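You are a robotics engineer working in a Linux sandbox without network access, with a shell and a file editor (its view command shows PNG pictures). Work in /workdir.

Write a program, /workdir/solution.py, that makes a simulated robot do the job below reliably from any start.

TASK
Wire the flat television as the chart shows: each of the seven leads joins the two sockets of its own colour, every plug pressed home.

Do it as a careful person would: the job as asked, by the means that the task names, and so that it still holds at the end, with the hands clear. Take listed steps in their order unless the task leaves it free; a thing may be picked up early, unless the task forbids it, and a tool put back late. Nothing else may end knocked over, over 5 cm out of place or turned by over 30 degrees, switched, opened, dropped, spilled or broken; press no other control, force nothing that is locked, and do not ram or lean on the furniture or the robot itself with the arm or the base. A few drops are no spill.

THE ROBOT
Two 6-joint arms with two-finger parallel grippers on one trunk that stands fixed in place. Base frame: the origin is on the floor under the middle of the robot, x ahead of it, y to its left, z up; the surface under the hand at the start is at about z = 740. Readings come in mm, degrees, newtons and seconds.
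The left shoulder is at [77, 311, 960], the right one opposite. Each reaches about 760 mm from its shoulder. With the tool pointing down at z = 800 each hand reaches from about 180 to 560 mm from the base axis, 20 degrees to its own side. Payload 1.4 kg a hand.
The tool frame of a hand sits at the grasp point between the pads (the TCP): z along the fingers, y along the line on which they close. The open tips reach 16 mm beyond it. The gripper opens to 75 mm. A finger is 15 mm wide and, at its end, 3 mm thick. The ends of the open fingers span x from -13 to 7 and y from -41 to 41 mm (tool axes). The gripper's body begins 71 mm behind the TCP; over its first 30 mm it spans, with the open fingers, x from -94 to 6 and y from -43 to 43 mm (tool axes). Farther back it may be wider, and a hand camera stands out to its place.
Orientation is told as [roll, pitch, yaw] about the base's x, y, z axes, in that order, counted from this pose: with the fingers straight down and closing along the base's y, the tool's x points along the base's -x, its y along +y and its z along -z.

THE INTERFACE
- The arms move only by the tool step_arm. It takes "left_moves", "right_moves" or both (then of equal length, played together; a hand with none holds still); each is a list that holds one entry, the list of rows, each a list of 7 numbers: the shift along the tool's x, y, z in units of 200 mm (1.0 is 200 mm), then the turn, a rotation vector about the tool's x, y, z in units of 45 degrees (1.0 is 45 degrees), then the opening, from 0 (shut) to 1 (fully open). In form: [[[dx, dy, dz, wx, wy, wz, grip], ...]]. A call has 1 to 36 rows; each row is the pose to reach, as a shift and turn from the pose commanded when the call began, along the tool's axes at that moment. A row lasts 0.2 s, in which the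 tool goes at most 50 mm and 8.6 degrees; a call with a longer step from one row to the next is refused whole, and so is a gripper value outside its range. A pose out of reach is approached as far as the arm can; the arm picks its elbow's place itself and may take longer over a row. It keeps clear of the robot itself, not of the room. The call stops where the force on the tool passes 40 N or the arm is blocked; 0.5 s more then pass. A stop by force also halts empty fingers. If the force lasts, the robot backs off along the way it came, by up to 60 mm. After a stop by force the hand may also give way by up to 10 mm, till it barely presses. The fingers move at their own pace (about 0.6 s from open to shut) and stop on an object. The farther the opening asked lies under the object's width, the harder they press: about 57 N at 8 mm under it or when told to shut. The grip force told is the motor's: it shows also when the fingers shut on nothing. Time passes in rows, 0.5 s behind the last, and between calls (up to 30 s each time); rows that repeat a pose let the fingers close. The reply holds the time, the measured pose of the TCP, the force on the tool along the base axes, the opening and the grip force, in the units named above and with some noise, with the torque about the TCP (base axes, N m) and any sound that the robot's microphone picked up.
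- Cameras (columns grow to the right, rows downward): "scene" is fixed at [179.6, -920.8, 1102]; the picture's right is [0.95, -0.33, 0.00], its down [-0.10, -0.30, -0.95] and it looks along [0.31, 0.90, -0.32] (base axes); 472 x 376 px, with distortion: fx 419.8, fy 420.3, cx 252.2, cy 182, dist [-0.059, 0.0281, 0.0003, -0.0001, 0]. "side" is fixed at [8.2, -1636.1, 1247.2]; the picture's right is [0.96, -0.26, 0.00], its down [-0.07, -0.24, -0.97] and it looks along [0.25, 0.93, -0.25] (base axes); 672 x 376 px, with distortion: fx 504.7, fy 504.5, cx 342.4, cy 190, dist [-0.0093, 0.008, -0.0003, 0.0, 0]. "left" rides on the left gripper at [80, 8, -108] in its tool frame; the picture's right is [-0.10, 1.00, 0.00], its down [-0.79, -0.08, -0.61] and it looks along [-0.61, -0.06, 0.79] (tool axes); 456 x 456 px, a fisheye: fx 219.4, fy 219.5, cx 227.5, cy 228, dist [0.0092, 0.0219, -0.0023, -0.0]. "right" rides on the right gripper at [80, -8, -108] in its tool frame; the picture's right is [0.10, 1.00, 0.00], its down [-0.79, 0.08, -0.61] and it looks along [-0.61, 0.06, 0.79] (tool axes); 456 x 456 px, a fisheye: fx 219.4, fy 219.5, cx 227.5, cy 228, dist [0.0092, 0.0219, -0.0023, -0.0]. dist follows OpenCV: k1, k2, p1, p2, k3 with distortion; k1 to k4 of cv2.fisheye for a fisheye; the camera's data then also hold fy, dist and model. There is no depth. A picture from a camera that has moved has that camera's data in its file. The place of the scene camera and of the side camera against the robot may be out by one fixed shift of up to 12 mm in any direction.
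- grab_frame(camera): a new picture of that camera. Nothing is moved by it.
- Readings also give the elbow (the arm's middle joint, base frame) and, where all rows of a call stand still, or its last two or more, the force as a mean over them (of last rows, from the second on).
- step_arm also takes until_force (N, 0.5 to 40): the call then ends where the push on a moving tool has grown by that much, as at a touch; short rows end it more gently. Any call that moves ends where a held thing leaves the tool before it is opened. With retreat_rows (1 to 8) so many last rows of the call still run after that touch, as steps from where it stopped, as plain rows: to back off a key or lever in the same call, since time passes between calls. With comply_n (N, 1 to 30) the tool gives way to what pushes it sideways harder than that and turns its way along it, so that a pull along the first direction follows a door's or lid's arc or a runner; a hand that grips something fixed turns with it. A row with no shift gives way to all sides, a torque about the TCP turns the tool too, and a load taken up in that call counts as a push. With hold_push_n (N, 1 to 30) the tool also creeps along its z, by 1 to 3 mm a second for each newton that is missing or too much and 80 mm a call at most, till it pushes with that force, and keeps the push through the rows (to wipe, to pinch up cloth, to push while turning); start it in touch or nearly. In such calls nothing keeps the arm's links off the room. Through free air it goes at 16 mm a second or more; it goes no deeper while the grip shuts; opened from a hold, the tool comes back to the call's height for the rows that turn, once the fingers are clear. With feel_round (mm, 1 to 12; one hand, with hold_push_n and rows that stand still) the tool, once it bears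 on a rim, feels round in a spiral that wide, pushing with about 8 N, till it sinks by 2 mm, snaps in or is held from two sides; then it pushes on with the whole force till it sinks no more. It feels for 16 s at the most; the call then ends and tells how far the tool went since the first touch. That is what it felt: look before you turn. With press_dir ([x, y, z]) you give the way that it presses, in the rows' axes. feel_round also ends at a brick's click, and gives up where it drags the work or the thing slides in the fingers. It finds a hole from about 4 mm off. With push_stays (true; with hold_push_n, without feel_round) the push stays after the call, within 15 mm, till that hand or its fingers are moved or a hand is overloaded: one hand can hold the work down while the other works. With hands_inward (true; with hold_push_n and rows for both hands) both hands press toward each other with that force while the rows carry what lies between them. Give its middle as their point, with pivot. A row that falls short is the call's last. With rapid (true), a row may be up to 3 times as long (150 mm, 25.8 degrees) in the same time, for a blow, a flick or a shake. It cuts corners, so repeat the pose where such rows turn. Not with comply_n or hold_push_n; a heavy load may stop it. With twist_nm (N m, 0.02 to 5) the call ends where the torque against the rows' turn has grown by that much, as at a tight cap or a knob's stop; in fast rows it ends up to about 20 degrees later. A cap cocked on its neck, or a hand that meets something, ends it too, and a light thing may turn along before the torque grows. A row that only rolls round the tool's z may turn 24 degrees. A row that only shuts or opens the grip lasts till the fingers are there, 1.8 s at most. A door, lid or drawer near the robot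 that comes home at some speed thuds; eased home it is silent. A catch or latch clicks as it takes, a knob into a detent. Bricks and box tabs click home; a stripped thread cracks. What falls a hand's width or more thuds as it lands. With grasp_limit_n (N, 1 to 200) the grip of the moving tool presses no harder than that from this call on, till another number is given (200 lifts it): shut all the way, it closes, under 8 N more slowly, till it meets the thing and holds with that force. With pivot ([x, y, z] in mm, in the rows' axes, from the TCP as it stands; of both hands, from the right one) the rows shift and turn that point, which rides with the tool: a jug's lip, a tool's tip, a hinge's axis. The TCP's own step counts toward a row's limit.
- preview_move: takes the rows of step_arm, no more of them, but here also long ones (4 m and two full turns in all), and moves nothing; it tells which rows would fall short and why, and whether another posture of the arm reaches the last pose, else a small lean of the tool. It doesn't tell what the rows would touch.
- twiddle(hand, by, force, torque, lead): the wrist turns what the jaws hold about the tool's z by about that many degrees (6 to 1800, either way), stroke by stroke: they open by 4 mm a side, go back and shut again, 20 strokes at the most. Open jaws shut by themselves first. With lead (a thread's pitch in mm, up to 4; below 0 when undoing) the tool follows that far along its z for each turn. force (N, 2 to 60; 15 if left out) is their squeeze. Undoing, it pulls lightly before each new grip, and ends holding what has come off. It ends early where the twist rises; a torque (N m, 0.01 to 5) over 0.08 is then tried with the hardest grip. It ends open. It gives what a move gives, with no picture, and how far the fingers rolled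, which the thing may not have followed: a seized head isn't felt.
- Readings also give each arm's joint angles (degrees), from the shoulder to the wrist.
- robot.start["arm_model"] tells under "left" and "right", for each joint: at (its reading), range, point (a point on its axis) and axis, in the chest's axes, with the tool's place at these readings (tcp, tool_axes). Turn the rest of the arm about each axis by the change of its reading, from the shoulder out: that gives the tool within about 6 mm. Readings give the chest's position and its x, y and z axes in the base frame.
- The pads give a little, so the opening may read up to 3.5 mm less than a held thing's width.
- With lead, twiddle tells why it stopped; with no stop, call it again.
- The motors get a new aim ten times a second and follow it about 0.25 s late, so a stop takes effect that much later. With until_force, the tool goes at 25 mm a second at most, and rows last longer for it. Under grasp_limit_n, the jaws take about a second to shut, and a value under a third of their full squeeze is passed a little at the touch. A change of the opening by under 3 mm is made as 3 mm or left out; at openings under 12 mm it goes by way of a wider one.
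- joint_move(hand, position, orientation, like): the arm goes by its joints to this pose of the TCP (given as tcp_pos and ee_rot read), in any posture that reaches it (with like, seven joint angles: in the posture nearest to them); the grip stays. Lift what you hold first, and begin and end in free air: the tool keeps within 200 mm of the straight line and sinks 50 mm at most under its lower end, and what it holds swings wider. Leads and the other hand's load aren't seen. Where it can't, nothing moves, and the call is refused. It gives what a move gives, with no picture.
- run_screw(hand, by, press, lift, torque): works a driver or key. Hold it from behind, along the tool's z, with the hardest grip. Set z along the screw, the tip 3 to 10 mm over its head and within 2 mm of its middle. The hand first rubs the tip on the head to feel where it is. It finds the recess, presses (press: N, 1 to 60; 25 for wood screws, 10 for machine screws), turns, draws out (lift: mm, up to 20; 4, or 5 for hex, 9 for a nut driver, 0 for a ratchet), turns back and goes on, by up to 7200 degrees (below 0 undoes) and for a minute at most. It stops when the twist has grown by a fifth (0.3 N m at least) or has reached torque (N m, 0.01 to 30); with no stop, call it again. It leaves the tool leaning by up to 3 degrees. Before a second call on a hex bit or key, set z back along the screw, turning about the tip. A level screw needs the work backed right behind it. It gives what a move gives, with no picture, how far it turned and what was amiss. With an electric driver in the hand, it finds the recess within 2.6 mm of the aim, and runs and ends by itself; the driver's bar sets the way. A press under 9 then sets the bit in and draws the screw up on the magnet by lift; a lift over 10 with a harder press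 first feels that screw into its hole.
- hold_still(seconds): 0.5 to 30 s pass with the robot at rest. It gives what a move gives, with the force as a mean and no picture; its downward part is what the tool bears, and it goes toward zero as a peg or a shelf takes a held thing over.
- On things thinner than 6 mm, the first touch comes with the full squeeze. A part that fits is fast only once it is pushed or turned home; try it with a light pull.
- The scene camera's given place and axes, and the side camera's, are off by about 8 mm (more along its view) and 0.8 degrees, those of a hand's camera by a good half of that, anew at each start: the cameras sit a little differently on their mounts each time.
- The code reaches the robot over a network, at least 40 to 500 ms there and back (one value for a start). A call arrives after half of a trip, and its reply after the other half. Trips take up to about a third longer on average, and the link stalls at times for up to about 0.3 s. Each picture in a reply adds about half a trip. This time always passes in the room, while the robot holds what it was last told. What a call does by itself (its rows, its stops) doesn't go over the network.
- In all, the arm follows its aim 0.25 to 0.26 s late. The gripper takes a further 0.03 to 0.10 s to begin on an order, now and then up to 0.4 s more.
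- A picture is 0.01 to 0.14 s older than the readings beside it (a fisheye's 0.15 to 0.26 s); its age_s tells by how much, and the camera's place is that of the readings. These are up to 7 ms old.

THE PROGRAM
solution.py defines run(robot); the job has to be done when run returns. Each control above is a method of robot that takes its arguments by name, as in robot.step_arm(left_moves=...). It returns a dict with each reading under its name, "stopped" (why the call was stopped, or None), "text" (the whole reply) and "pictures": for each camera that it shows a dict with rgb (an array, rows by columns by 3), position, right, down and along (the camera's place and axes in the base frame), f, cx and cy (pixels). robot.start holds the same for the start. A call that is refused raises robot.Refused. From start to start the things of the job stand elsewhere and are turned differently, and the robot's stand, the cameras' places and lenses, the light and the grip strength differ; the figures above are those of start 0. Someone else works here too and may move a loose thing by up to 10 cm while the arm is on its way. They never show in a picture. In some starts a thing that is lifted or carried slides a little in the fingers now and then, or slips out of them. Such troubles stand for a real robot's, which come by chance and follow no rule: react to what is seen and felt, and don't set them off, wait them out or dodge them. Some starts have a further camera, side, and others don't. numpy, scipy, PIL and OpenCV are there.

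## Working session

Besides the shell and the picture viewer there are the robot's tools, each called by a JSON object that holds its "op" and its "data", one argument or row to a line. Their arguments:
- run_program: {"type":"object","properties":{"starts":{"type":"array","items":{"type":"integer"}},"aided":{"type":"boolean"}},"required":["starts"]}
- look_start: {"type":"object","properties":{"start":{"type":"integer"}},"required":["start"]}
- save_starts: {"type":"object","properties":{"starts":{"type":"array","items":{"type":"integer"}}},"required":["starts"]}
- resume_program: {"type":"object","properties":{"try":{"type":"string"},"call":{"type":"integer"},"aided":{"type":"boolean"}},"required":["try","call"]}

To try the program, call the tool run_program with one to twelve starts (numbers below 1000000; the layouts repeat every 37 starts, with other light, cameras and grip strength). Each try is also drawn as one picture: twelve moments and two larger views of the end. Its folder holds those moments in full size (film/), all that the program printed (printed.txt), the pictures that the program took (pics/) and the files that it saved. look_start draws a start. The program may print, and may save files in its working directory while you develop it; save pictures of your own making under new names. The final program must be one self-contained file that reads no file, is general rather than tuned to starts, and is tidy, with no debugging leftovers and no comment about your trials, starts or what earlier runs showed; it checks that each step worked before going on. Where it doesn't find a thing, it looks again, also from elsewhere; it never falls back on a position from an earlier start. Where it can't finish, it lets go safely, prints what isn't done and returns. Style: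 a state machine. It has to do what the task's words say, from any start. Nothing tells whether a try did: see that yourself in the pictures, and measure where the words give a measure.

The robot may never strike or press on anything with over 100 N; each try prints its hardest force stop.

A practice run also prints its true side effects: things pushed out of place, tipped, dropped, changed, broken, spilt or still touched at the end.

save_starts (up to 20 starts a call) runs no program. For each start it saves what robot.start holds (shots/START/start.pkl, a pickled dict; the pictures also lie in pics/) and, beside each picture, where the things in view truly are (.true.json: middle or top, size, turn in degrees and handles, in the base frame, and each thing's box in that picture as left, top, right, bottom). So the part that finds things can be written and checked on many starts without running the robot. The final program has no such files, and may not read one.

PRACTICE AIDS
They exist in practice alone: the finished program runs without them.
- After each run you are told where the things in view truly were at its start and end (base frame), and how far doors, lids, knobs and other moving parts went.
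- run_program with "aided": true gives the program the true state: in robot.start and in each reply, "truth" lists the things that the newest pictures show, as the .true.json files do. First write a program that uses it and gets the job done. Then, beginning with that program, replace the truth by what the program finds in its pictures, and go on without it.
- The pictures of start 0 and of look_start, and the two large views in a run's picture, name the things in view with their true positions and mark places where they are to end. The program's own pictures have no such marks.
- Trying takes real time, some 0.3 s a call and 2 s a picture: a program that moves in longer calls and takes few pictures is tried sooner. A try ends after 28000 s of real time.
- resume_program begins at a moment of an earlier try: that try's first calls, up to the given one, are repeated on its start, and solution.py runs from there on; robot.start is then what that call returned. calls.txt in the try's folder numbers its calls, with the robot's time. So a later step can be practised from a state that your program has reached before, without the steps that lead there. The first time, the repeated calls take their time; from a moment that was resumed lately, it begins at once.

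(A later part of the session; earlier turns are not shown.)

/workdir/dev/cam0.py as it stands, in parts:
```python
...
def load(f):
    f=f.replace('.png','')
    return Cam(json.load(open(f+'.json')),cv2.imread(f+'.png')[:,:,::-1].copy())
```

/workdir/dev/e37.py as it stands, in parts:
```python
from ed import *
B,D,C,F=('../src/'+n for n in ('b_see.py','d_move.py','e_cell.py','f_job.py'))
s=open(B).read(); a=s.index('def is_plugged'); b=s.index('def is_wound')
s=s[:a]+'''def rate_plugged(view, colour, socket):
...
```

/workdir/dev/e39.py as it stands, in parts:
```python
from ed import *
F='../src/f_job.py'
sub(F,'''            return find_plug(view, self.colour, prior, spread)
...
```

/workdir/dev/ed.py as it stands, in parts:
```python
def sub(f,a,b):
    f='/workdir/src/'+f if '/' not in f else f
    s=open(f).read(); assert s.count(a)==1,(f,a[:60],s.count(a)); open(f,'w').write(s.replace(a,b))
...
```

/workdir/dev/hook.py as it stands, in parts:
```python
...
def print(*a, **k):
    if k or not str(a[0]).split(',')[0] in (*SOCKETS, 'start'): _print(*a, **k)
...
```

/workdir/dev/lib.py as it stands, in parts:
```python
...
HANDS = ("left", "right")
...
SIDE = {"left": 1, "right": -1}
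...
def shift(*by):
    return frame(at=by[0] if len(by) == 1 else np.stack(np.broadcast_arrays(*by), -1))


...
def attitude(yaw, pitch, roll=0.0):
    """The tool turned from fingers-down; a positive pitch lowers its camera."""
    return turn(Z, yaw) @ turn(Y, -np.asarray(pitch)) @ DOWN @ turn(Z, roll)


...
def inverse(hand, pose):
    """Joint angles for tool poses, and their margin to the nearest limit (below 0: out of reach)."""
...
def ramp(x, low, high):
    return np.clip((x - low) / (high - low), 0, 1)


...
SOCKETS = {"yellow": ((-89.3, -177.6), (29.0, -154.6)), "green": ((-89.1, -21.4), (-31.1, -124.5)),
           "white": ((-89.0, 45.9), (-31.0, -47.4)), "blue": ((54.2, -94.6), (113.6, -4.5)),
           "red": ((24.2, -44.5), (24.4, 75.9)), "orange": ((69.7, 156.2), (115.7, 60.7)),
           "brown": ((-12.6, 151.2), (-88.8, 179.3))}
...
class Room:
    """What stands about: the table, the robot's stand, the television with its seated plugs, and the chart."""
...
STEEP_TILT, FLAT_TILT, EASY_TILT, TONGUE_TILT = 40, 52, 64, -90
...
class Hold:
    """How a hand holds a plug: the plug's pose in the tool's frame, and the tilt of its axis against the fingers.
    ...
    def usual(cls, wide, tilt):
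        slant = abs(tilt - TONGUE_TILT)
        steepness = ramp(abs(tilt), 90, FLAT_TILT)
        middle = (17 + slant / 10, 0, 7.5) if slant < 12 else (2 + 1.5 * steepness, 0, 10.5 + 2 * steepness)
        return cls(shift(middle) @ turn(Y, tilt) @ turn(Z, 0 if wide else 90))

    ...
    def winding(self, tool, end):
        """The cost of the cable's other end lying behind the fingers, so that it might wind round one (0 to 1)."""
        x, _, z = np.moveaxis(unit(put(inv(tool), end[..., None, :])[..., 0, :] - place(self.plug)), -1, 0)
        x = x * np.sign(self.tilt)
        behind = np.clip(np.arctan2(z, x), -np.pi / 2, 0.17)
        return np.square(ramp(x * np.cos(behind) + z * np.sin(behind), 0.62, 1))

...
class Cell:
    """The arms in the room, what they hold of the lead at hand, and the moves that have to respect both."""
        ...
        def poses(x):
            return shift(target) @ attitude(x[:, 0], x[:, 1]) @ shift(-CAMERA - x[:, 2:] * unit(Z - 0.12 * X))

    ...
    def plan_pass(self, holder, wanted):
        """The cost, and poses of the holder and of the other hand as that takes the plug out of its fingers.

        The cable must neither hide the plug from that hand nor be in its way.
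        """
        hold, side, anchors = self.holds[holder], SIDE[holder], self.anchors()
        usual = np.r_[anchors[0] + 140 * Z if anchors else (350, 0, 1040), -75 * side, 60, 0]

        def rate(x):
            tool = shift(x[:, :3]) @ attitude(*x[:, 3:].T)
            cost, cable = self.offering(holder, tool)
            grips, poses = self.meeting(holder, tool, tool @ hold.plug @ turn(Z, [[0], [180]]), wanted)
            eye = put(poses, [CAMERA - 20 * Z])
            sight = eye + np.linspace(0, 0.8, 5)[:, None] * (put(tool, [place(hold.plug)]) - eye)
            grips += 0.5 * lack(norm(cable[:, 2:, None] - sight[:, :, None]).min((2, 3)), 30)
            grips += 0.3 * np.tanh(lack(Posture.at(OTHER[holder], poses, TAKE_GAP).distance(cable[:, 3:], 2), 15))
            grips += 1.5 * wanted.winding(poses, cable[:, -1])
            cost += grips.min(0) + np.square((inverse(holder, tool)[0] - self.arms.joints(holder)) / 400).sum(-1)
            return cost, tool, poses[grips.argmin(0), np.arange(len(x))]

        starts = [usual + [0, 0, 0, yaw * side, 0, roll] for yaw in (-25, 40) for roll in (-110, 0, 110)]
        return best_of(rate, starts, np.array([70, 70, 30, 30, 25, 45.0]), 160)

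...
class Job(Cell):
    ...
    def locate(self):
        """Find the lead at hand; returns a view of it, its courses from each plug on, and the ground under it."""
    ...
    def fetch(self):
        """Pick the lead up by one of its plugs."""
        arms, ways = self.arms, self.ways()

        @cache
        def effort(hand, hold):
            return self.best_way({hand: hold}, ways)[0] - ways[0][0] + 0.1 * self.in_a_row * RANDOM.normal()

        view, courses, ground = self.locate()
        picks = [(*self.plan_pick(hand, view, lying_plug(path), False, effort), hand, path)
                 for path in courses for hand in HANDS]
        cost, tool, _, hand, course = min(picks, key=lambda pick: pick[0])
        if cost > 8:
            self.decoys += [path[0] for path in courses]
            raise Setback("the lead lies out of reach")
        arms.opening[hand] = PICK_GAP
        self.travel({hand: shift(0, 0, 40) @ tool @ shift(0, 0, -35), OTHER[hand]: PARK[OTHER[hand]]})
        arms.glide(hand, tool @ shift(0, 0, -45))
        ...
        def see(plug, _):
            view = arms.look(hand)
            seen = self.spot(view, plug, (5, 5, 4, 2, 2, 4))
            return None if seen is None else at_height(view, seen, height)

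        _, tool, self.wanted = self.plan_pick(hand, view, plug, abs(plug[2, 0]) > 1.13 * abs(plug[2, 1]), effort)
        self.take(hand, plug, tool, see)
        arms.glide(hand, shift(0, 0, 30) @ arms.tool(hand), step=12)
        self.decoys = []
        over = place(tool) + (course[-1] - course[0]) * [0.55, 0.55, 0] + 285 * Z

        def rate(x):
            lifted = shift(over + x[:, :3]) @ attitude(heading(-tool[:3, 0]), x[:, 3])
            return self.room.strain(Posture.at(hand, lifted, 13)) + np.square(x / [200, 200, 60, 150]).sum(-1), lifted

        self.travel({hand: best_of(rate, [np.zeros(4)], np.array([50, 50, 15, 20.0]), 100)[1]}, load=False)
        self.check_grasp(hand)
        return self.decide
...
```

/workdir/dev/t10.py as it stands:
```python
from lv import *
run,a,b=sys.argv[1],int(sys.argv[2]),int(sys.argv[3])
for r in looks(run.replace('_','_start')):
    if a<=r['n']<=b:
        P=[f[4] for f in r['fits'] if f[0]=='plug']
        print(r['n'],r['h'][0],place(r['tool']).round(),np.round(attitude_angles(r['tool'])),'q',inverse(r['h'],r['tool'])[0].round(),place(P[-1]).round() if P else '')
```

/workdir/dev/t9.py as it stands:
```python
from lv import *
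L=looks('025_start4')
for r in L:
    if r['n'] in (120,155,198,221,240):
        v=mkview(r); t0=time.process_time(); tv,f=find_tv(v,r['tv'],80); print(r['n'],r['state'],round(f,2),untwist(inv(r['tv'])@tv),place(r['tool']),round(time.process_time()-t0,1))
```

```bash
cd /workdir && cat src/c_plan.py
```

```text
# ---------------------------------------------------------------- planning

# Balls (x, y, z, radius) that stand for a hand; a finger's y counts from its pad.
FINGER_BALLS = np.array([(3, 2, 12, 4), (-4, 2, 11, 4), (2, 3, 0, 5), (-14, 3, -1, 5), (0, 6, -17, 7),
                         (-28, 6, -18, 7), (-4, 10, -38, 11), (-46, 9, -40, 10), (-7, 14, -60, 15),
                         (-45, 14, -60, 15), (-78, 12, -62, 14)])
BODY_BALLS = np.array([*((x, y, -86, 19) for x in (-77, -44, -11) for y in (-26, 26)), (-44, 0, -122, 34),
                       (10, 0, -128, 9), (35, 0, -128, 9), (60, 0, -128, 9), (90, 0, -125, 21)])
RADII = np.r_[FINGER_BALLS[:, 3].repeat(2), BODY_BALLS[:, 3], 40, 38, 45, 42, 42, 45, 50, 45]
FINGERS, HAND = 2 * len(FINGER_BALLS), 2 * len(FINGER_BALLS) + len(BODY_BALLS)
CAMERA = np.array([80.0, 0, -108])
# Where a hanging lead would meet the fingers' roots or the gripper's body, or pass on the wrong side of them.
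BEHIND_FINGERS = (-94, -300, -400), (300, 300, -71)
STAND = (-200, -435, 0), (168, 435, 846)


def lack(value, wanted):
    """0 where a value is as large as wanted, 1 where it is zero, and more below that."""
    return np.square(np.maximum(wanted - value, 0) / wanted)


def optimise(cost, centre, spread, count=400):
    """The cheapest vector that random search finds round a centre, and its cost; cost takes a stack of them."""
    elite = np.array([centre])
    for width, size in ((1.2, 2 * count), *((width, count // 2) for width in (0.5, 0.3, 0.17, 0.09, 0.04))):
        noise = RANDOM.normal(size=(size, len(centre))) * RANDOM.uniform(0.2, 1.3, (size, 1))
        x = np.vstack([elite, elite[RANDOM.integers(len(elite), size=size)] + noise * width * spread])
        costs = cost(x)
        elite = x[np.argsort(costs)[:max(2, int(20 * width))]]
    return elite[0], float(costs.min())


def best_of(rate, starts, spread, count):
    """What rate tells of the cheapest vector that is found from several starts; it tells the cost first."""
    x, _ = min((optimise(lambda x: rate(x)[0], start, spread, count) for start in starts), key=lambda found: found[1])
    return [part[0] for part in rate(x[None])]


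class Posture:
    """An arm at a stack of joint angles, as balls."""

    def __init__(self, hand, q, gap, margin=None):
        joints, self.tool = joint_frames(hand, q)
        self.hand, self.q = hand, q
        self.margin = np.minimum(q - JOINT_LOW, JOINT_HIGH - q).min(-1) if margin is None else margin
        fingers = (FINGER_BALLS[:, None, :3] + [0, gap / 2, 0]) * [[1, 1, 1], [1, -1, 1]]
        (shoulder, _), (elbow, _), (knuckle, _), (wrist, axis) = joints[1:5]
        forearm = [knuckle + t * (elbow - knuckle) for t in np.linspace(0, 1, 5)]
        links = [wrist, wrist + 74 * SIDE[hand] * axis, *forearm, (shoulder + elbow) / 2]
        self.balls = np.concatenate([put(self.tool, np.vstack([*fingers, BODY_BALLS[:, :3]])), np.stack(links, -2)], -2)
        self.root = np.stack([shoulder * [0, 0, 1] + [60, 300 * SIDE[hand], -z] for z in (70, 0)]
                             + [shoulder + t * (elbow - shoulder) for t in (0.2, 0.45, 0.7)], -2)

    @classmethod
    def at(cls, hand, pose, gap):
        q, margin = inverse(hand, pose)
        return cls(hand, q, gap, margin)

    def distance(self, points, radii, skip=0, until=None):
        """The least distance to other balls, from a range of its own."""
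        own = self.balls[..., skip:until, :]
        squares = (np.square(own).sum(-1)[..., None] + np.square(points).sum(-1)[..., None, :]
                   - 2 * own @ np.swapaxes(points, -1, -2))
        return (np.sqrt(np.maximum(squares, 0)) - RADII[skip:until, None] - radii).min((-1, -2))

    def crowding(self, other, room=35):
        """The cost of being near the other arm."""
        return 3 * lack(self.distance(other.balls, RADII), room)

    def jostling(self, other):
        """The same, for hands whose fingers are to meet."""
        distances = self.distance(other.balls, RADII, FINGERS), other.distance(self.balls, RADII, FINGERS)
        return 3 * lack(np.minimum(*distances), 25)


def cable_length(colour):
    return LEAD_LENGTH[colour] - 7 - 2 * PLUG_BACK


def cable_curve(start, out, end, back, count=9):
    """Points on a slack cable that leaves its two ends in these directions; a shorter one bends it sooner."""
    start, out, end, back = np.broadcast_arrays(start, out, end, back)
    handle = 25 + 0.3 * norm(end - start)[..., None]
    t = np.linspace(0, 1, count)[:, None]
    weights = np.hstack([(1 - t) ** 3, 3 * t * (1 - t) ** 2, 3 * t ** 2 * (1 - t), t ** 3])
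    return weights @ np.stack([start, start + handle * out, end + handle * back, end], -2)


def curve_length(points):
    return norm(np.diff(points, axis=-2)).sum(-1)


def box_distance(points, low, high):
    outside = np.maximum(np.subtract(low, points), points - high)
    return norm(np.maximum(outside, 0)) + np.minimum(outside.max(-1), 0)


class Room:
    """What stands about: the table, the robot's stand, the television with its seated plugs, and the chart."""

    def __init__(self):
        self.tv, self.seated = tv_guess(420, 50, 0), set()

    def socket(self, colour, index):
        return self.tv @ shift(*SOCKETS[colour][index], 0)

    def local(self, points):
        return (points - place(self.tv)) @ self.tv[:3, :3]

    def off_tv(self, points):
        """How far points lie beside the television, seen from above."""
        return box_distance(self.local(points)[..., :2], (-118, -206), (138, 206))

    def on_table(self, points):
        """Whether points lie beside the television and the chart."""
        x, y, _ = np.moveaxis(self.local(points), -1, 0)
        return (self.off_tv(points) > 4) & ((x < 165) | (np.abs(y) > 300)) & (points[..., 0] < 800)

    def from_edge(self, points):
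        """How far points lie from the table's near edge, which runs a hand's width in front of the television."""
        return np.minimum(points[..., 0] - STAND[1][0], self.local(points)[..., 0] + 220)

    def ground(self, points):
        """Points set down on the table or the television, as a cable drapes over the two."""
        return flat_ground(points) + (SOCKET_TOP - 13 - TABLE_Z) * ramp(self.off_tv(points), 45, 5)[..., None] * Z

    def clearance(self, points, table=True):
        local = self.local(points)
        chart = np.maximum(0.94 * (185 + 0.35 * local[..., 2] - local[..., 0]), np.abs(local[..., 1]) - 290)
        tv, trunk = box_distance(local, (-118, -206, -99), (138, 206, -3)), norm(points[..., :2] - [-20, 0]) - 60
        return np.minimum.reduce([points[..., 2] - TABLE_Z * table, tv, chart, box_distance(points, *STAND), trunk])

    def before_chart(self, eye, points):
        """How surely points show against the chart (0 to 1)."""
        x, y, _ = np.moveaxis(self.local(points), -1, 0)
        ahead, aside, _ = np.moveaxis(self.local(points) - self.local(eye), -1, 0)
        return ramp(np.abs(y + (230 - x) * aside / np.maximum(ahead, 1)), 380, 280)

    def plugs(self, sockets):
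        return put(self.tv, [(*SOCKETS[colour][index], z) for colour, index in sockets for z in (10, 24)])

    def arches(self, sockets):
        """Points on the cables that run between these sockets."""
        ends = [put(self.tv, [(*xy, 20) for xy in SOCKETS[colour]])
                for colour, index in sockets if index and (colour, 0) in sockets]
        return np.vstack([0 * Z, *(cable_curve(a, 1.4 * Z, b, 1.4 * Z)[1:-1] for a, b in ends)])

    def headroom(self, points):
        """The clearance from the wired cables as well."""
        return np.minimum(self.clearance(points), norm(points[..., None, :] - self.arches(self.seated)).min(-1))

    def tangle(self, posture, sockets, skip=0, room=28):
        """The cost of being near the plugs in these sockets and near the cables between them."""
        if not sockets:
            return 0
        return (3 * lack(posture.distance(self.plugs(sockets), 10, skip), 12)
                + 1.2 * np.minimum(lack(posture.distance(self.arches(sockets), 3), room), 3))

    def strain(self, posture, room=30, skip=0):
        """The cost of a posture: near a joint's limit, near straight, or nearer than room to anything.

        Fingers that are at work on something are skipped, and their hand may come closer to the cables.
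        """
        clearance = (self.clearance(posture.balls) - RADII)[..., skip:].min(-1)
        base = np.minimum(posture.distance(posture.root[..., :2, :] * [1, -1, 1], 60),
                          posture.distance(posture.root, np.array([60, 60, 42, 42, 42]), until=HAND))
        limits = 3 * lack(posture.margin, 9) + 0.5 * lack(posture.q[..., 2] - JOINT_LOW[2], 35)
        return (limits + 3 * lack(clearance, room) + 3 * lack(base, 30)
                + self.tangle(posture, self.seated, skip, 28 if skip else 48))


# ---------------------------------------------------------------- how plugs are held and seated

STEEP_TILT, FLAT_TILT, EASY_TILT, TONGUE_TILT = 40, 52, 64, -90
LEAN, SIDE_LEAN, HOVER = 14.0, 12.0, 100.0
BEND, PICK_GAP, PASS_GAP, TAKE_GAP = 25.0, 26.0, 36.0, 44.0
JOINT_STIFFNESS = np.array([80.0, 80, 80, 10, 10, 10])


class Hold:
    """How a hand holds a plug: the plug's pose in the tool's frame, and the tilt of its axis against the fingers.

    A plug is seated with a hold on its body.  The other hand can take it from there by its tongue, and hand it back.
    A hold may prove unfit to "seat" the plug, to "pass" it on, or to "hang" the lead from.
    """

    def __init__(self, plug, unfit=()):
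        self.plug, self.unfit = plug, unfit
        self.tilt = np.degrees(np.arctan2(plug[0, 2], plug[2, 2]))
        self.wide = abs(roll_between(turn(Y, self.tilt), plug)) < 45
        self.front = put(inv(plug), [FINGER[3]])[0, 2]
        self.part = "body" if 0 < self.tilt < 105 and self.front < 11 else None
        if self.tilt < 0 and self.front > 6.5:
            self.part = "tongue"

    @classmethod
    @cache
    def usual(cls, wide, tilt):
        slant = abs(tilt - TONGUE_TILT)
        steepness = ramp(abs(tilt), 90, FLAT_TILT)
        middle = (17 + slant / 10, 0, 7.5) if slant < 12 else (2 + 1.5 * steepness, 0, 10.5 + 2 * steepness)
        return cls(shift(middle) @ turn(Y, tilt) @ turn(Z, 0 if wide else 90))

    def squared(self, wide):
        """This hold once the pads have shut flat on the plug."""
        return Hold(shift(place(self.plug) * [1, 0, 1]) @ turn(Y, self.tilt) @ turn(Z, 0 if wide else 90))

    def unfit_to(self, *uses):
        return Hold(self.plug, self.unfit + uses)

    def suits(self, wanted, slack=0):
        """Whether this hold does for the one that is wanted."""
        aside = norm(place(inv(wanted.plug) @ self.plug)[:2])
        if "seat" in self.unfit or self.part != wanted.part or aside > 7 + slack:
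            return False
        if self.part == "tongue":
            return self.front < 15
        return (self.wide == wanted.wide and -3 - slack < self.front < 8.5 + slack
                and 0.7 < self.tilt / wanted.tilt < 1.2 + slack / 20)

    def fills(self, gap):
        """Whether the fingers' gap is what it should be with this hold."""
        low = (10 if self.wide else 4.2) if self.part == "tongue" else (13.6 if self.wide else 10.5)
        return low < gap < (16.8 if self.wide else 13.6)

    def outlet(self, tool):
        """Where the cable leaves the plug, and in which direction."""
        plug = tool @ self.plug
        return place(plug) - PLUG_BACK * plug[..., :3, 2], -plug[..., :3, 2]

    def draping(self, tool):
        """The cost of an attitude in which the cable has to bend far, or would come to rest on the hand."""
        up, angle = tool[..., 2, :3], np.radians(abs(self.tilt) - 10)
        clear = up @ [np.sign(self.tilt) * np.cos(angle), 0, -np.sin(angle)]
        clear = clear + np.clip((abs(self.tilt) - FLAT_TILT) / 55, 0, 0.7)
        return lack(clear, 0.7) + 0.15 * np.square(up[..., 1]) + 0.25 * lack(1 - self.outlet(tool)[1][..., 2], 1)

    def winding(self, tool, end):
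        """The cost of the cable's other end lying behind the fingers, so that it might wind round one (0 to 1)."""
        x, _, z = np.moveaxis(unit(put(inv(tool), end[..., None, :])[..., 0, :] - place(self.plug)), -1, 0)
        x = x * np.sign(self.tilt)
        behind = np.clip(np.arctan2(z, x), -np.pi / 2, 0.17)
        return np.square(ramp(x * np.cos(behind) + z * np.sin(behind), 0.62, 1))

    def far(self, tool, colour):
        """The far plug's pose when it hangs free."""
        start, way = self.outlet(tool)
        angle = np.arccos(np.clip(-way[..., 2:], -1, 1))
        drop = cable_length(colour) + PLUG_BACK - 2 * BEND * (1 - np.cos(angle / 2))
        at = start + unit(way * [1, 1, 0]) * 2 * BEND * np.sin(angle / 2) - drop * Z
        rot = turn(unit(np.cross(way, -Z)), np.degrees(angle[..., 0])) @ tool @ self.plug @ turn(X, 180)
        return frame(rot[..., :3, :3], at)


@cache
def route(holds, goals, kinked, depth=5):
    """How the hands get from their holds to seating the plugs: the effort, and the take that comes first, if any.

    A goal is the hand and the hold that seat a plug.  A take is (hand, hold, hanging): that hand takes the plug that
    hangs from the other hand, or the one in its fingers.
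    """
    if not goals:
        return 0, None
    routes, loose, easy = [(np.inf, None)], len(goals) == 2, Hold.usual(False, EASY_TILT)
    for hand, own, offered in zip(HANDS, holds, holds[::-1]):
        takes, body = [], dict(goals[::-1]).get(hand, easy)
        hangs = loose and offered and "hang" not in offered.unfit
        if hand == goals[0][0] and own and own.suits(body) and (hangs or not loose):
            routes.append((route((None, offered)[::SIDE[hand]], goals[1:], kinked, 2)[0], None))
        if offered and offered.part and "pass" not in offered.unfit:
            other_part = body if offered.part == "tongue" else Hold.usual(True, TONGUE_TILT)
            takes.append((0.2 if loose else 0.25, other_part, None))
        if hangs:
            takes.append((0.35 + 0.3 * kinked, easy, offered))
        if hangs and body.tilt > STEEP_TILT + 1:
            takes.append((0.4 + 0.9 * kinked, body, offered))
        for effort, hold, kept in takes if depth else ():
            rest = route((hold, kept)[::SIDE[hand]], goals, kinked, depth - 1)[0]
            routes.append((effort + 0.15 * bool(own) + rest, (hand, hold, bool(kept))))
    return min(routes, key=lambda way: way[0])


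def pressing(hand, q, point, force):
    """How far the joints' aims have to lead for a force at a point."""
    return np.degrees(force @ jacobian(hand, q, point)[:3] / JOINT_STIFFNESS)


class Berth:
    """One way for a hand to seat a plug: the socket, the hand's heading on the television, and its tilt."""

    def __init__(self, hand, colour, index, yaw, tilt):
        self.hand, self.colour, self.index, self.yaw = hand, colour, index, yaw
        self.key, self.hold = (colour, index), Hold.usual(yaw == 0, tilt)
        self.steep, self.outward = tilt < FLAT_TILT, yaw * SIDE[hand] > 0
        self.name = hand, self.key, yaw, self.steep

    def mouth(self, tv):
        """The middle of the socket's mouth, with x along the hand's heading."""
        return tv @ shift(*SOCKETS[self.colour][self.index], 0) @ turn(Z, self.yaw)

    def plug(self, tv, tip, lean=0.0, side=0.0, spin=0.0):
        """The plug's pose with its tip here, leaning away from the hand and to the left, and spun about its axis."""
        return (self.mouth(tv) @ shift(tip) @ turn(Y, lean) @ turn(X, -side) @ DOWN
                @ turn(Z, spin + (0 if self.hold.wide else 90)) @ shift(0, 0, -PLUG_TIP))

    def seated(self, tv):
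        return self.plug(tv, (SEAT_HEIGHT - PLUG_TIP) * Z)

    def postures(self, tv, side=0.0):
        """The arm with the plug home, at the socket's mouth, and above it."""
        plugs = [self.seated(tv), self.plug(tv, 3 * Z, LEAN, side), self.plug(tv, HOVER * Z, LEAN, side)]
        return Posture.at(self.hand, np.array(plugs) @ inv(self.hold.plug), 22)

    def leaving(self, tv):
        """The arm once it has let go of the seated plug and drawn back."""
        return Posture.at(self.hand, self.seated(tv) @ inv(self.hold.plug) @ shift(0, 0, -45), 26)

    def aims(self, tv, forces, *leans):
        """The postures to which the arm is told to go for these forces, given along the mouth's axes."""
        q, mouth = inverse(self.hand, self.plug(tv, -3 * Z, *leans) @ inv(self.hold.plug))[0], self.mouth(tv)
        return Posture(self.hand, q + pressing(self.hand, q, place(mouth), np.array(forces) @ mouth[:3, :3].T), 22)

    def refusal(self, tv, forces, *leans):
        """The cost of aims for these forces that lie beyond a joint's limit or in the robot's stand."""
        aims = self.aims(tv, forces, *leans)
        return lack(aims.margin, 4) + 2 * lack((box_distance(aims.balls, *STAND) - RADII).min(-1), 26)

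    def thrust(self, tv):
        """The cost, and the force for each newton of pressing down; near the stand it has to slant away from that."""
        slants = np.linspace(0, 0.5, 11)
        forces = (slants[:, None] * X - Z) @ self.mouth(tv)[:3, :3]
        costs = self.refusal(tv, np.array([18, 28])[:, None, None] * forces).max(0) + np.square(slants)
        return costs.min(), forces[costs.argmin()]

    def cornering(self, side):
        """The forces that slide the tongue's low corner across the slot, and then along it into its corner."""
        return ((8, 3 * side, -8), (3, 8 * side, -10)) if self.hold.wide else ((3, 7 * side, -8), (9, 2 * side, -10))

    def sides(self, room):
        """The ways in which the plug can lean aside as it enters, from the best on."""
        costs = {side: room.strain(self.postures(room.tv, side), 10, FINGERS)[1] - 1e-4 * side * self.yaw
                 + self.refusal(room.tv, self.cornering(np.sign(side)), LEAN, side).max()
                 for side in (SIDE_LEAN, -SIDE_LEAN)}
        return [side for side in sorted(costs, key=costs.get) if costs[side] < min(costs.values()) + 0.6]

    def cost(self, room):
        return (room.strain(self.postures(room.tv), 3, FINGERS).max() + self.thrust(room.tv)[0]
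                + 0.5 * room.tangle(self.leaving(room.tv), room.seated) + 0.25 * self.hold.wide + 0.5 * self.steep)


def wirings(room, colour):
    """The ways to wire a lead from the cheapest on, each (cost, first berth, second berth).

    It is easier with a plug in each hand; where only one hand reaches the sockets, the other feeds it the lead.
    A hand that points outward stands between its plug and the other hand, so the cable would have to go round it.
    """
    berths = [Berth(hand, colour, index, yaw, tilt)
              for hand, index, yaw, tilt in product(HANDS, (0, 1), (-90, 0, 90), (FLAT_TILT, STEEP_TILT))]
    costs, ways = {berth: berth.cost(room) for berth in berths}, []
    for second in (berth for berth in berths if berth.key not in room.seated):
        other = colour, 1 - second.index
        ahead = unit(place(inv(second.mouth(room.tv)) @ room.socket(*other)))[0]
        cost = costs[second] + room.tangle(second.postures(room.tv), {other}).max() + 0.4 * max(0.2 - ahead, 0)
        for first in (berth for berth in berths if berth.key == other):
            if first.hand == second.hand or not (first.steep or second.steep):
                helping = (0.15 + 0.5 * first.steep) * (first.hand == second.hand) + first.outward
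                ways.append((cost + costs[first] + helping * (other not in room.seated), first, second))
    return sorted(ways, key=lambda way: way[0])


def plan_order(room):
    """The leads' order, so that the hands stay clear of what is wired."""
    options = {}
    for colour in SOCKETS:
        options[colour] = []
        for cost, first, second in wirings(room, colour)[:20]:
            postures = [berth.postures(room.tv) for berth in (first, second)]
            clash = {other: sum(room.tangle(posture, {(other, 0), (other, 1)}).max() for posture in postures)
                     for other in SOCKETS if other != colour}
            options[colour].append((cost, clash))
    plans = {frozenset(): (0.0, [])}
    for _ in SOCKETS:
        longer = {}
        for done, (total, steps) in plans.items():
            for colour in (colour for colour in SOCKETS if colour not in done):
                for cost, clash in options[colour]:
                    cost += total + sum(clash[other] for other in done)
                    if cost < longer.get(done | {colour}, (np.inf,))[0]:
                        longer[done | {colour}] = cost, steps + [colour]
        plans = longer
    return plans[frozenset(SOCKETS)][1]
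```

```bash
cd /workdir && cat src/d_move.py src/a_base.py src/z_run.py; cat /tmp/t8.py; ls /tmp/*.py
```

```text
# ---------------------------------------------------------------- moving

FRICTION = np.array([0.4, 1.1, 0.8, 0.8, 0.8, 0.6])
PLAY = np.array([0.6, 0.8, 0.8, 1.5, 1.3, 2.0])
SAG = np.array([0, -0.5, -0.3, 0.2, 0, 0])
FULL_OPEN = 75.0
PARK = {hand: shift(300, 430 * SIDE[hand], 1020) @ DOWN for hand in HANDS}


class Setback(Exception):
    """A step did not work out; the state machine looks again and decides anew."""


def read_pose(reading, hand):
    rot = Rotation.from_euler("xyz", reading[hand + "_ee_rot"], degrees=True).as_matrix()
    return frame(rot, reading[hand + "_tcp_pos"]) @ DOWN


def picture_pose(picture):
    u, _, v = np.linalg.svd(np.array([picture["right"], picture["down"], picture["along"]], float).T)
    return frame(u @ v, picture["position"])


def table_colour(view):
    """The colour that a neutral grey as bright as the table has in this picture."""
    pixels = view.rgb[view.free[..., 0] > 0]
    red, blue = (pixels[:, i] / (pixels[:, 1] + 1) for i in (0, 2))
    pixels = pixels[(red > 0.8) & (red < 1.15) & (blue > 0.78) & (blue < 1.12)]
    return np.median(pixels[pixels[:, 1] >= np.percentile(pixels[:, 1], 60)], 0) / TABLE_TINT


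class Arms:
    """Both arms, commanded in joint angles, and their cameras."""

    def __init__(self, robot):
        self.robot, self.reading = robot, robot.start
        self.snapped, self.plugs_home, self.adrift = False, 0, set()
        self.offset = {hand: np.zeros(6) for hand in HANDS}
        self.aim = {hand: self.joints(hand) for hand in HANDS}
        self.opening = {hand: FULL_OPEN for hand in HANDS}
        self.sag = {hand: SAG.copy() for hand in HANDS}
        self.mount = {hand: inv(read_pose(robot.start, hand)) @ picture_pose(robot.start["pictures"][hand])
                      for hand in HANDS}
        self.balance = {hand: np.ones(3) for hand in HANDS}

    def joints(self, hand):
        return inverse(hand, read_pose(self.reading, hand))[0] + self.offset[hand]

    def tool(self, hand):
        return forward(hand, self.joints(hand))

    def gap(self, hand):
        return self.reading[hand + "_finger_gap"]

    def correct(self, offsets):
        """From now on, count each arm's joint angles with these offsets to its readings."""
        for hand in HANDS:
            self.aim[hand] = self.aim[hand] + offsets[hand] - self.offset[hand]
        self.offset = offsets

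    def call(self, control, **arguments):
        """Use one of the robot's controls, and listen: a plug snaps as it goes home, and pops as it comes out."""
        reply = getattr(self.robot, control)(**arguments)
        sounds = " ".join(line for line in reply["text"].split("\n") if "heard" in line)
        self.snapped |= "snap" in sounds
        self.plugs_home += sounds.count("snap") - sounds.count("pop")
        return reply

    def look(self, hand):
        self.picture = self.call("grab_frame", camera=hand)["pictures"][hand]
        return View(self.picture, self.tool(hand), self.mount[hand], self.gap(hand), self.balance[hand])

    def calibrate(self, hand):
        """Find a camera's colour cast and its place on the hand; it has to look at the table."""
        self.balance[hand] = np.ones(3)
        self.balance[hand] = table_colour(self.look(hand))
        view = View(self.picture, self.tool(hand), self.mount[hand], self.gap(hand), self.balance[hand])
        mount, found = calibrate_mount(view, self.mount[hand])
        if found > 0.6:
            self.mount[hand] = mount
        return found > 0.6

    def jump(self, hand, pose):
        """Go to a pose, as the readings count it, by an absolute command, which later steps count from."""
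        angles = Rotation.from_matrix((pose @ DOWN)[:3, :3]).as_euler("xyz", degrees=True)
        self.reading = self.call("joint_move", hand=hand, position=place(pose).tolist(), orientation=angles.tolist(),
                                 like=list(self.reading[hand + "_joint angles"]))
        self.aim[hand] = inverse(hand, pose)[0] + self.offset[hand]

    def pin(self, hand, q):
        """Aim an arm anew at joint angles close to its own, since a move that was cut short leaves the aims unknown.

        The robot refuses that while the arms are close together; the arm then counts as adrift till it has worked.
        """
        self.aim[hand] = q
        self.adrift.add(hand)
        with suppress(self.robot.Refused):
            self.jump(hand, forward(hand, np.clip(q - self.offset[hand], JOINT_LOW + 2, JOINT_HIGH - 2)))
            if self.reading["stopped"]:
                self.aim[hand] = self.joints(hand)
            else:
                self.adrift.remove(hand)

    def pin_adrift(self):
        for hand in sorted(self.adrift):
            self.pin(hand, self.aim[hand])

    def play(self, rows, firm=False):
        """Send rows of joint aims, equally many for each hand named; a firm move may be cut short."""
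        for first in range(0, len(next(iter(rows.values()))), 36):
            moves, last = {}, {}
            for hand, aims in rows.items():
                aims = np.clip(aims[first:first + 36] - self.offset[hand], JOINT_LOW + 1, JOINT_HIGH - 1)
                steps = inv(forward(hand, self.aim[hand] - self.offset[hand])) @ forward(hand, aims)
                moves[hand + "_moves"] = [[[*map(float, untwist(step) / ([200] * 3 + [45] * 3)),
                                            self.opening[hand] / FULL_OPEN] for step in steps]]
                last[hand] = aims[-1] + self.offset[hand]
            self.reading = self.call("step_arm", **moves)
            self.aim.update(last)
            stopped = self.reading["stopped"] or "hand out of reach" in self.reading["text"] and "out of reach"
            if stopped:
                for hand in HANDS:
                    self.pin(hand, self.joints(hand) if hand in rows else self.aim[hand])
                if firm and "left the tool" not in stopped and "other arm" not in stopped:
                    return
                raise Setback(f"a move was stopped ({stopped})")

    def sweep(self, stations, step=36.0, hold=1, firm=False):
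        """Pass through joint angles, in step for the hands named, in rows that the robot accepts."""
        rows = {hand: [self.aim[hand]] for hand in stations}
        for goals in zip(*stations.values()):
            goals, count = {hand: goal + self.sag[hand] for hand, goal in zip(stations, goals)}, 1
            for hand, goal in goals.items():
                poses = forward(hand, np.linspace(rows[hand][-1], goal, 5))
                hops = np.array([untwist(hop) for hop in inv(poses[:-1]) @ poses[1:]])
                count = max(count, np.ceil(4 * max(norm(hops[:, :3]).max() / step, norm(hops[:, 3:]).max() / 7.6)))
            for hand, goal in goals.items():
                rows[hand] += list(np.linspace(rows[hand][-1], goal, int(count) + 1)[1:])
        self.play({hand: aims[1:] + aims[-1:] * hold for hand, aims in rows.items()}, firm)

    def glide(self, hand, *poses, step=25.0):
        self.sweep({hand: list(inverse(hand, np.array(poses))[0])}, step, firm=True)

    def run_up(self, hand, pose, start):
        """The joint steps from a pose back to a start, each long enough to take up the joint's play."""
        away = inverse(hand, start)[0] - inverse(hand, pose)[0]
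        return np.where(away < 0, -1, 1) * np.maximum(np.abs(away), PLAY)

    def close_in(self, hand, pose, away):
        """Reach a pose closely: back off, then creep up, so that friction acts the same way each time."""
        goal, drag = inverse(hand, pose)[0], -np.sign(away) * FRICTION
        creep = [goal + drag + away * share for share in (0.85, 0.6, 0.38, 0.2, 0.08, 0)]
        self.sweep({hand: [goal + away - drag] * 2 + creep}, 20, hold=2)
        self.sag[hand] = np.clip(self.sag[hand] + 0.6 * (goal - self.joints(hand)), SAG - 2.5 * PLAY, SAG + 2.5 * PLAY)

    def push(self, hand, *stages):
        """Lead the soft joints beyond poses, so that the hand presses; a stage is (pose, point, force, rows)."""
        aims = [self.aim[hand] - self.sag[hand]]
        for pose, point, force, rows in stages:
            q = inverse(hand, pose)[0]
            aims += list(np.linspace(aims[-1], q + pressing(hand, q, point, force), rows + 1)[1:])
        self.sweep({hand: aims[1:]}, hold=2, firm=True)

    def grip(self, hand, opening):
        self.opening[hand] = opening
        self.play({hand: [self.aim[hand]] * 6})


"""Wire the flat television: seven leads, each between the two sockets of its colour.

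A hand picks a lead up by one plug.  The hands then take plugs from each other, hanging or held, till one of them
has a grip with which it reaches the socket.  It sets the plug's tongue into the slot by sight and touch, and presses
till the plug snaps home.  Everything is found with the hands' cameras.  The class Job is the state machine:

    survey -> decide -> fetch | take_hanging | take_over | seat -> release | unplug | lay_down -> decide ...
    decide -> inspect -> decide | finish;  any Setback -> recover -> decide | lay_down | give_up

Lengths are in mm, angles in degrees, forces in N; poses are 4x4 matrices.
"""
from collections import Counter
from contextlib import suppress
from functools import cache, cached_property, partial
from itertools import product

import cv2
import numpy as np
from scipy import ndimage
from scipy.optimize import least_squares
from scipy.spatial.transform import Rotation

HANDS = ("left", "right")
OTHER = {"left": "right", "right": "left"}
SIDE = {"left": 1, "right": -1}
X, Y, Z = np.eye(3)
TABLE_Z = 740.0


# ---------------------------------------------------------------- geometry

def norm(v):
    return np.linalg.norm(v, axis=-1)


def unit(v):
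    return v / np.maximum(norm(v), 1e-9)[..., None]


def frame(rot=np.eye(3), at=(0, 0, 0)):
    rot, at = np.asarray(rot, float), np.asarray(at, float)
    pose = np.zeros(np.broadcast_shapes(rot.shape[:-2], at.shape[:-1]) + (4, 4))
    pose[..., :3, :3], pose[..., :3, 3], pose[..., 3, 3] = rot, at, 1
    return pose


def shift(*by):
    return frame(at=by[0] if len(by) == 1 else np.stack(np.broadcast_arrays(*by), -1))


def turn(axis, angle=1.0):
    """A turn about the axis by angle times the axis's length."""
    vec = np.asarray(axis, float) * np.asarray(angle, float)[..., None]
    rot = Rotation.from_rotvec(vec.reshape(-1, 3), degrees=True).as_matrix()
    return frame(rot.reshape(vec.shape[:-1] + (3, 3)))


def inv(pose):
    rot = np.swapaxes(pose[..., :3, :3], -1, -2)
    return frame(rot, -(rot @ pose[..., :3, 3:])[..., 0])


def place(pose):
    return pose[..., :3, 3]


def put(pose, points):
    """Points (n, 3) carried by one pose or by a stack of poses."""
    return np.asarray(points, float) @ np.swapaxes(pose[..., :3, :3], -1, -2) + pose[..., None, :3, 3]


def twist(x):
    """The pose of a six-vector: a shift, then a rotation vector."""
    x = np.asarray(x, float)
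    return shift(x[..., :3]) @ turn(x[..., 3:])


def untwist(pose):
    return np.r_[place(pose), Rotation.from_matrix(pose[:3, :3]).as_rotvec(degrees=True)]


def heading(vector):
    return np.degrees(np.arctan2(vector[..., 1], vector[..., 0]))


DOWN = turn(Y, 180)


def attitude(yaw, pitch, roll=0.0):
    """The tool turned from fingers-down; a positive pitch lowers its camera."""
    return turn(Z, yaw) @ turn(Y, -np.asarray(pitch)) @ DOWN @ turn(Z, roll)


def attitude_angles(tool):
    yaw, tilt, roll = Rotation.from_matrix(tool[:3, :3]).as_euler("ZYZ", degrees=True)
    return yaw, 180 - tilt, roll


# ---------------------------------------------------------------- the arms

JOINT_LOW = np.array([-148.0, -88, 16, -88, 2, -118])
JOINT_HIGH = np.array([173.0, 118, 175, 88, 178, 118])
UPPER_ARM, FOREARM, ELBOW_OFFSET = 264.0, 252.24, 13.76


def joint_frames(hand, q):
    """Each joint's frame and axis, and the tool's pose, at these joint angles."""
    s = -SIDE[hand]
    q = np.asarray(q, float) - [0, 0, 90, 0, 90, 0]
    links = (((60, -300 * s, 960), s * Z), ((20, 0, 0), Y), ((0, 0, 264), Y),
             ((245, 0, 60), Y), ((74, 0, 0), -s * Z), ((0, 0, 0), s * X))
    pose, joints = np.eye(4), []
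    for i, (offset, axis) in enumerate(links):
        pose = pose @ shift(offset) @ turn(axis, q[..., i])
        joints.append((place(pose), pose[..., :3, :3] @ axis))
    return joints, pose @ shift(166.3, 0, -44) @ turn(Y, 90)


def forward(hand, q):
    return joint_frames(hand, q)[1]


def inverse(hand, pose):
    """Joint angles for tool poses, and their margin to the nearest limit (below 0: out of reach)."""
    s = -SIDE[hand]
    wrist = put(pose, [[-44, 0, -166.3]])[..., 0, :] - [60, -300 * s, 960]
    azimuth = heading(wrist)
    local = turn(Z, -azimuth) @ pose
    swing = np.degrees(np.arcsin(np.clip(local[..., 1, 2], -1, 1)))
    dip = np.arctan2(-local[..., 2, 2], local[..., 0, 2])
    out = norm(wrist[..., :2]) - 20 - 74 * np.cos(dip)
    up = wrist[..., 2] + 74 * np.sin(dip)
    k = (out ** 2 + up ** 2 - UPPER_ARM ** 2 - FOREARM ** 2) / (2 * UPPER_ARM * FOREARM)
    bend = np.arccos(np.clip(k, -1, 1))
    shoulder = np.degrees(np.arctan2(out, up) - np.arctan2(FOREARM * np.sin(bend), UPPER_ARM + FOREARM * np.cos(bend)))
    elbow = np.degrees(bend) + ELBOW_OFFSET
    rest = turn(Z, -swing) @ turn(Y, -np.degrees(dip)) @ local
    roll = np.degrees(np.arctan2(rest[..., 2, 1], rest[..., 1, 1]))
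    q = np.stack([s * azimuth, shoulder, elbow, np.degrees(dip) - shoulder - elbow + 90, 90 - s * swing, s * roll], -1)
    margin = np.minimum(q - JOINT_LOW, JOINT_HIGH - q).min(-1)
    return q, margin - 100 * np.maximum(np.abs(k) - 1, 0)


def jacobian(hand, q, point):
    """Speed of a point on the tool (m) and the tool's turn, for each radian of each joint."""
    return np.array([np.r_[np.cross(axis, point - at) / 1000, axis] for at, axis in joint_frames(hand, q)[0]]).T




def run(robot):
    Job(robot).run()
import sys; sys.path.insert(0,'/workdir/dev')
from u import *
import lib
from multiprocessing import Pool
def tvs():
    if os.path.exists('/tmp/tvs.pkl'): return pickle.load(open('/tmp/tvs.pkl','rb'))
    out={}
    for d in sorted(glob.glob('/workdir/runs/0[34]*_start*/L.pkl')):
        s=int(d.split('start')[1].split('/')[0])%37
        try: L=pickle.load(open(d,'rb'))
        except Exception: continue
        r=next((r for r in L if r['state']=='fetch'),None)
        if r: out[s]=r['tv']
    pickle.dump(out,open('/tmp/tvs.pkl','wb')); return out
def plan(tv):
    room=Room(); room.tv=tv; out=[]
    for c in plan_order(room):
        cost,a,b=wirings(room,c)[0]; f=lambda b:f"{b.hand[0]}{b.index}{ {-90:'<',0:'^',90:'>'}[b.yaw]}{'s' if b.steep else ''}"
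        out.append(f"{c[:3]}:{f(a)},{f(b)}={cost:.1f}"); room.seated|={(c,0),(c,1)}
    return ' '.join(out)
if __name__=='__main__':
    T=tvs(); keys=sorted(T)
    with Pool(os.cpu_count()) as p: R=p.map(plan,[T[k] for k in keys])
    for k,r in zip(keys,R): print(k,untwist(T[k])[[0,1,5]].round(),r)
/tmp/a.py
/tmp/e1.py
/tmp/e2.py
/tmp/t.py
/tmp/t1.py
/tmp/t10.py
/tmp/t2.py
/tmp/t3.py
/tmp/t4.py
/tmp/t5.py
/tmp/t6.py
/tmp/t7.py
/tmp/t8.py
/tmp/t9.py
```

```bash
cd /workdir && cat /tmp/t10.py; echo ------; cat /tmp/t9.py; echo -----; cat dev/ed.py; cat build.sh; grep -n "def ramp" -A4 src/*.py
```

```text
import re
exec(open('/tmp/t9.py').read().split('print(len(rows))')[0])
for r in rows:
    if r[6][0]>.2 and (r[6][0]>.4 or r[0]>42): print('%.0f'%r[0],*r[1:6],r[6].round(2),'%.2f'%r[7],r[8].round(),r[9])
m=[r for r in rows if .2<r[6][0]<=.4]; print(np.percentile([r[6][0] for r in m],[5,50,95]),np.percentile([r[7] for r in m],[5,50,95]))
------
import sys; sys.path.insert(0,'/workdir/dev')
from u import *
import re
rows=[]
arr=lambda l:[np.array(x.split(),float) for x in re.findall(r'\[(.*?)\]',l)]
for d in sorted(glob.glob('/workdir/runs/03[56]_start*')+glob.glob('/workdir/runs/04[0234]_start*')):
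    try: T=open(d+'/log.txt').read().split('\n')
    except: continue
    st=[i for i,l in enumerate(T) if len(l.split())>2 and l.split()[2] in('FETCH','TAKE_OVER','TAKE_HANGING','SEAT','RECOVER','RELEASE')]
    for a,b,c in zip(st,st[1:],st[2:]):
        w=T[a].split()
        if w[2]=='TAKE_OVER' and float(w[5])>0 and 'TAKE_HANGING' in T[b]:
            p=[l for l in T[a:b] if ' pass ' in l][0]; cost=float(p.split()[3]); _,ga,ta=arr(p)
            g=-attitude(*ta)[2,:3]; tilt=float(w[5]); back=attitude(*ta)[:3,:3]@-np.array([np.sin(np.radians(tilt)),0,np.cos(np.radians(tilt))])
            fits=[l for l in T[b:c] if ' plug ' in l and l.split()[2]=='plug' and float(l.split()[4])>.55]
            dd=arr(fits[0])[1][:3] if fits else np.full(3,99.)
            rows.append((norm(dd),d[14:17]+'_'+d.split('start')[1]+w[1],w[3][:3],w[4][0],tilt,cost,g,back[2],dd,'RECOVER' in T[c]))
print(len(rows))
for r in sorted(rows,key=lambda r:-r[0])[:14]: print('%.0f'%r[0],*r[1:6],r[6].round(1),'%.1f'%r[7],r[8].round(),r[9])
G=np.array([r[6] for r in rows]); D=np.array([r[0] for r in rows]); C=np.array([r[5] for r in rows])
for lo,hi in((-1,-.3),(-.3,0),(0,.2),(.2,.4),(.4,.6),(.6,1)):
    m=(G[:,0]>=lo)&(G[:,0]<hi); print('gx',lo,hi,m.sum(),'med %.0f'%np.median(D[m]) if m.any() else '', (D[m]>45).sum(), 'gz',G[m,2].round(1)[:14], 'cost',np.median(C[m]) if m.any() else '')
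-----
def sub(f,a,b):
    f='/workdir/src/'+f if '/' not in f else f
    s=open(f).read(); assert s.count(a)==1,(f,a[:60],s.count(a)); open(f,'w').write(s.replace(a,b))
def between(f,a,b,new):
    f='/workdir/src/'+f if '/' not in f else f
    s=open(f).read(); assert s.count(a)==1,(f,a[:60],s.count(a)); i=s.index(a); j=s.index(b,i) if b else len(s); open(f,'w').write(s[:i]+new+s[j:])
#!/bin/bash
cd /workdir; cat src/[a-w]_*.py > dev/lib.py
if [ -z "$1" ]; then cat dev/lib.py src/z_run.py > solution.py; else cat dev/lib.py dev/hook.py $1 > solution.py; fi
python -m py_compile solution.py; python -m pyflakes solution.py 2>/dev/null | head
python3 - <<'PY'
import re
s=open('solution.py').read(); open('solution.py','w').write(re.sub(r'\n{4,}','\n\n\n',s))
PY
src/b_see.py:28:def ramp(x, low, high):
src/b_see.py-29-    return np.clip((x - low) / (high - low), 0, 1)
src/b_see.py-30-
src/b_see.py-31-
src/b_see.py-32-def colour_cues(rgb):
```

```bash
cd /workdir && cp -r src dev/src_044b && cat > /tmp/e3.py <<'EOF'
import sys; sys.path.insert(0,'/workdir/dev')
from ed import sub
sub('f_job.py','''        view, courses, ground = self.locate()
        picks =''','''        if self.in_a_row % 8 == 0:
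            self.decoys.clear()
        view, courses, ground = self.locate()
        picks =''')
sub('f_job.py','''        self.decoys = []
        over =''','''        over =''')
sub('e_cell.py','''        The cable must neither hide the plug from that hand nor be in its way.
''','''        The cable must neither hide the plug from that hand nor be in its way, nor hang back between its fingers.
''')
sub('e_cell.py','''            grips += 1.5 * wanted.winding(poses, cable[:, -1])
''','''            grips += 1.5 * wanted.winding(poses, cable[:, -1])
            grips += 0.4 * (wanted.tilt > 0 and not anchors) * ramp(-poses[..., 2, 0], 0.38, 0.5)
''')
EOF
python /tmp/e3.py; ./build.sh; python /tmp/t10.py | tail -20
cat > /tmp/t11.py <<'EOF'
import sys; sys.path.insert(0,'/workdir/dev')
from u import *
import lib, time
from multiprocessing import Pool
T=pickle.load(open('/tmp/tvs.pkl','rb'))
class A:
    def __init__(s,q): s.q=q; s.opening={h:20 for h in HANDS}
    def joints(s,h): return s.q[h]
def one(k):
    out=[]
    for holder in HANDS:
      for wide,tilt in ((False,52),(False,64),(True,52),(False,40)):
        c=Cell.__new__(Cell); c.room=Room(); c.room.tv=T[k]; c.colour=list(SOCKETS)[k%7]
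        c.holds={holder:Hold.usual(True,TONGUE_TILT)}
        c.arms=A({h:inverse(h,shift(380,250*SIDE[h],1030)@attitude(-30*SIDE[h],20))[0] for h in HANDS})
        cost,tool,grip=c.plan_pass(holder,Hold.usual(wide,tilt))
        out.append((cost,-grip[2,0]))
    return out
if __name__=='__main__':
    keys=sorted(T)[::2]
    with Pool(os.cpu_count()) as p: R=np.array(p.map(one,keys))
    np.set_printoptions(linewidth=200,suppress=True)
    print('cost'); print(R[...,0].round(2)); print('gx'); print(R[...,1].round(2))
EOF
time python /tmp/t11.py
```

```text
171 035_43#289 blu l 52.0 0.38 [ 0.37  0.91 -0.17] 0.18 [99. 99. 99.] True
46 035_49#461 yel l 52.0 0.45 [ 0.33 -0.92 -0.22] 0.12 [ 10.  40. -20.] True
171 036_52#386 whi r 52.0 0.52 [ 0.35  0.92 -0.16] 0.18 [99. 99. 99.] True
38 040_54#556 red r 52.0 0.62 [ 0.41  0.89 -0.19] 0.21 [ 28.  -1. -26.] False
76 043_1#639 blu l 52.0 0.3 [ 0.37  0.92 -0.16] 0.20 [ 0. 13. 75.] True
51 044_11#183 gre r 52.0 0.23 [ 0.45 -0.89 -0.02] 0.35 [ -7. -50.  -8.] False
42 044_25#64 blu l 52.0 0.54 [ 0.33 -0.9  -0.28] 0.09 [ 19.  12. -36.] False
171 044_25#194 gre l 52.0 0.58 [0.48 0.87 0.02] 0.39 [99. 99. 99.] True
77 044_8#145 gre l 52.0 0.64 [0.48 0.87 0.05] 0.41 [-56. -45. -30.] False
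[0.32 0.35 0.37] [0.09 0.14 0.19]
cost
[[0.3  0.36 0.4  0.22 0.35 0.35 0.3  0.28]
 [0.26 0.21 0.29 0.26 0.21 0.26 0.38 0.26]
 [0.3  0.36 0.39 0.22 0.35 0.35 0.3  0.27]
 [0.15 0.15 0.29 0.16 0.15 0.11 0.33 0.16]
 [0.35 0.44 0.33 0.52 0.3  0.52 0.52 0.53]
 [0.34 0.27 0.32 0.33 0.34 0.37 0.33 0.36]
 [0.33 0.3  0.3  0.29 0.37 0.36 0.48 0.3 ]
 [0.26 0.2  0.36 0.23 0.22 0.27 0.28 0.2 ]
 [0.28 0.35 0.28 0.27 0.18 0.26 0.33 0.24]
 [0.23 0.23 0.36 0.31 0.25 0.24 0.33 0.23]
 [0.46 0.46 0.37 0.43 0.38 0.4  0.38 0.4 ]]
gx
[[-0.38 -0.6   0.33 -0.68 -0.42 -0.91  0.34 -0.8 ]
 [ 0.36 -0.55  0.35 -0.55 -0.67 -0.55  0.31 -0.59]
 [-0.38 -0.6   0.33 -0.68 -0.42 -0.91  0.34 -0.52]
 [-0.47 -0.53  0.35 -0.59 -0.94 -0.56  0.36 -0.63]
 [-0.89  0.38  0.35 -0.67  0.33 -0.7   0.14 -0.55]
 [-0.44 -0.76  0.34 -0.74 -0.56 -0.36  0.34 -0.59]
 [-0.94 -0.75  0.35 -0.69 -0.51 -0.58  0.36 -0.7 ]
 [-0.48 -0.71  0.34 -0.56 -0.56 -0.46  0.33 -0.65]
 [-0.59 -0.3   0.34 -0.53 -0.84 -0.52  0.35 -0.52]
 [-0.5  -0.46  0.34 -0.64 -0.38 -0.63  0.35 -0.51]
 [-0.51 -0.51  0.27  0.34 -0.83 -0.71  0.26 -0.65]]
real	0m36.326s
user	1m1.926s
sys	0m4.364s
```

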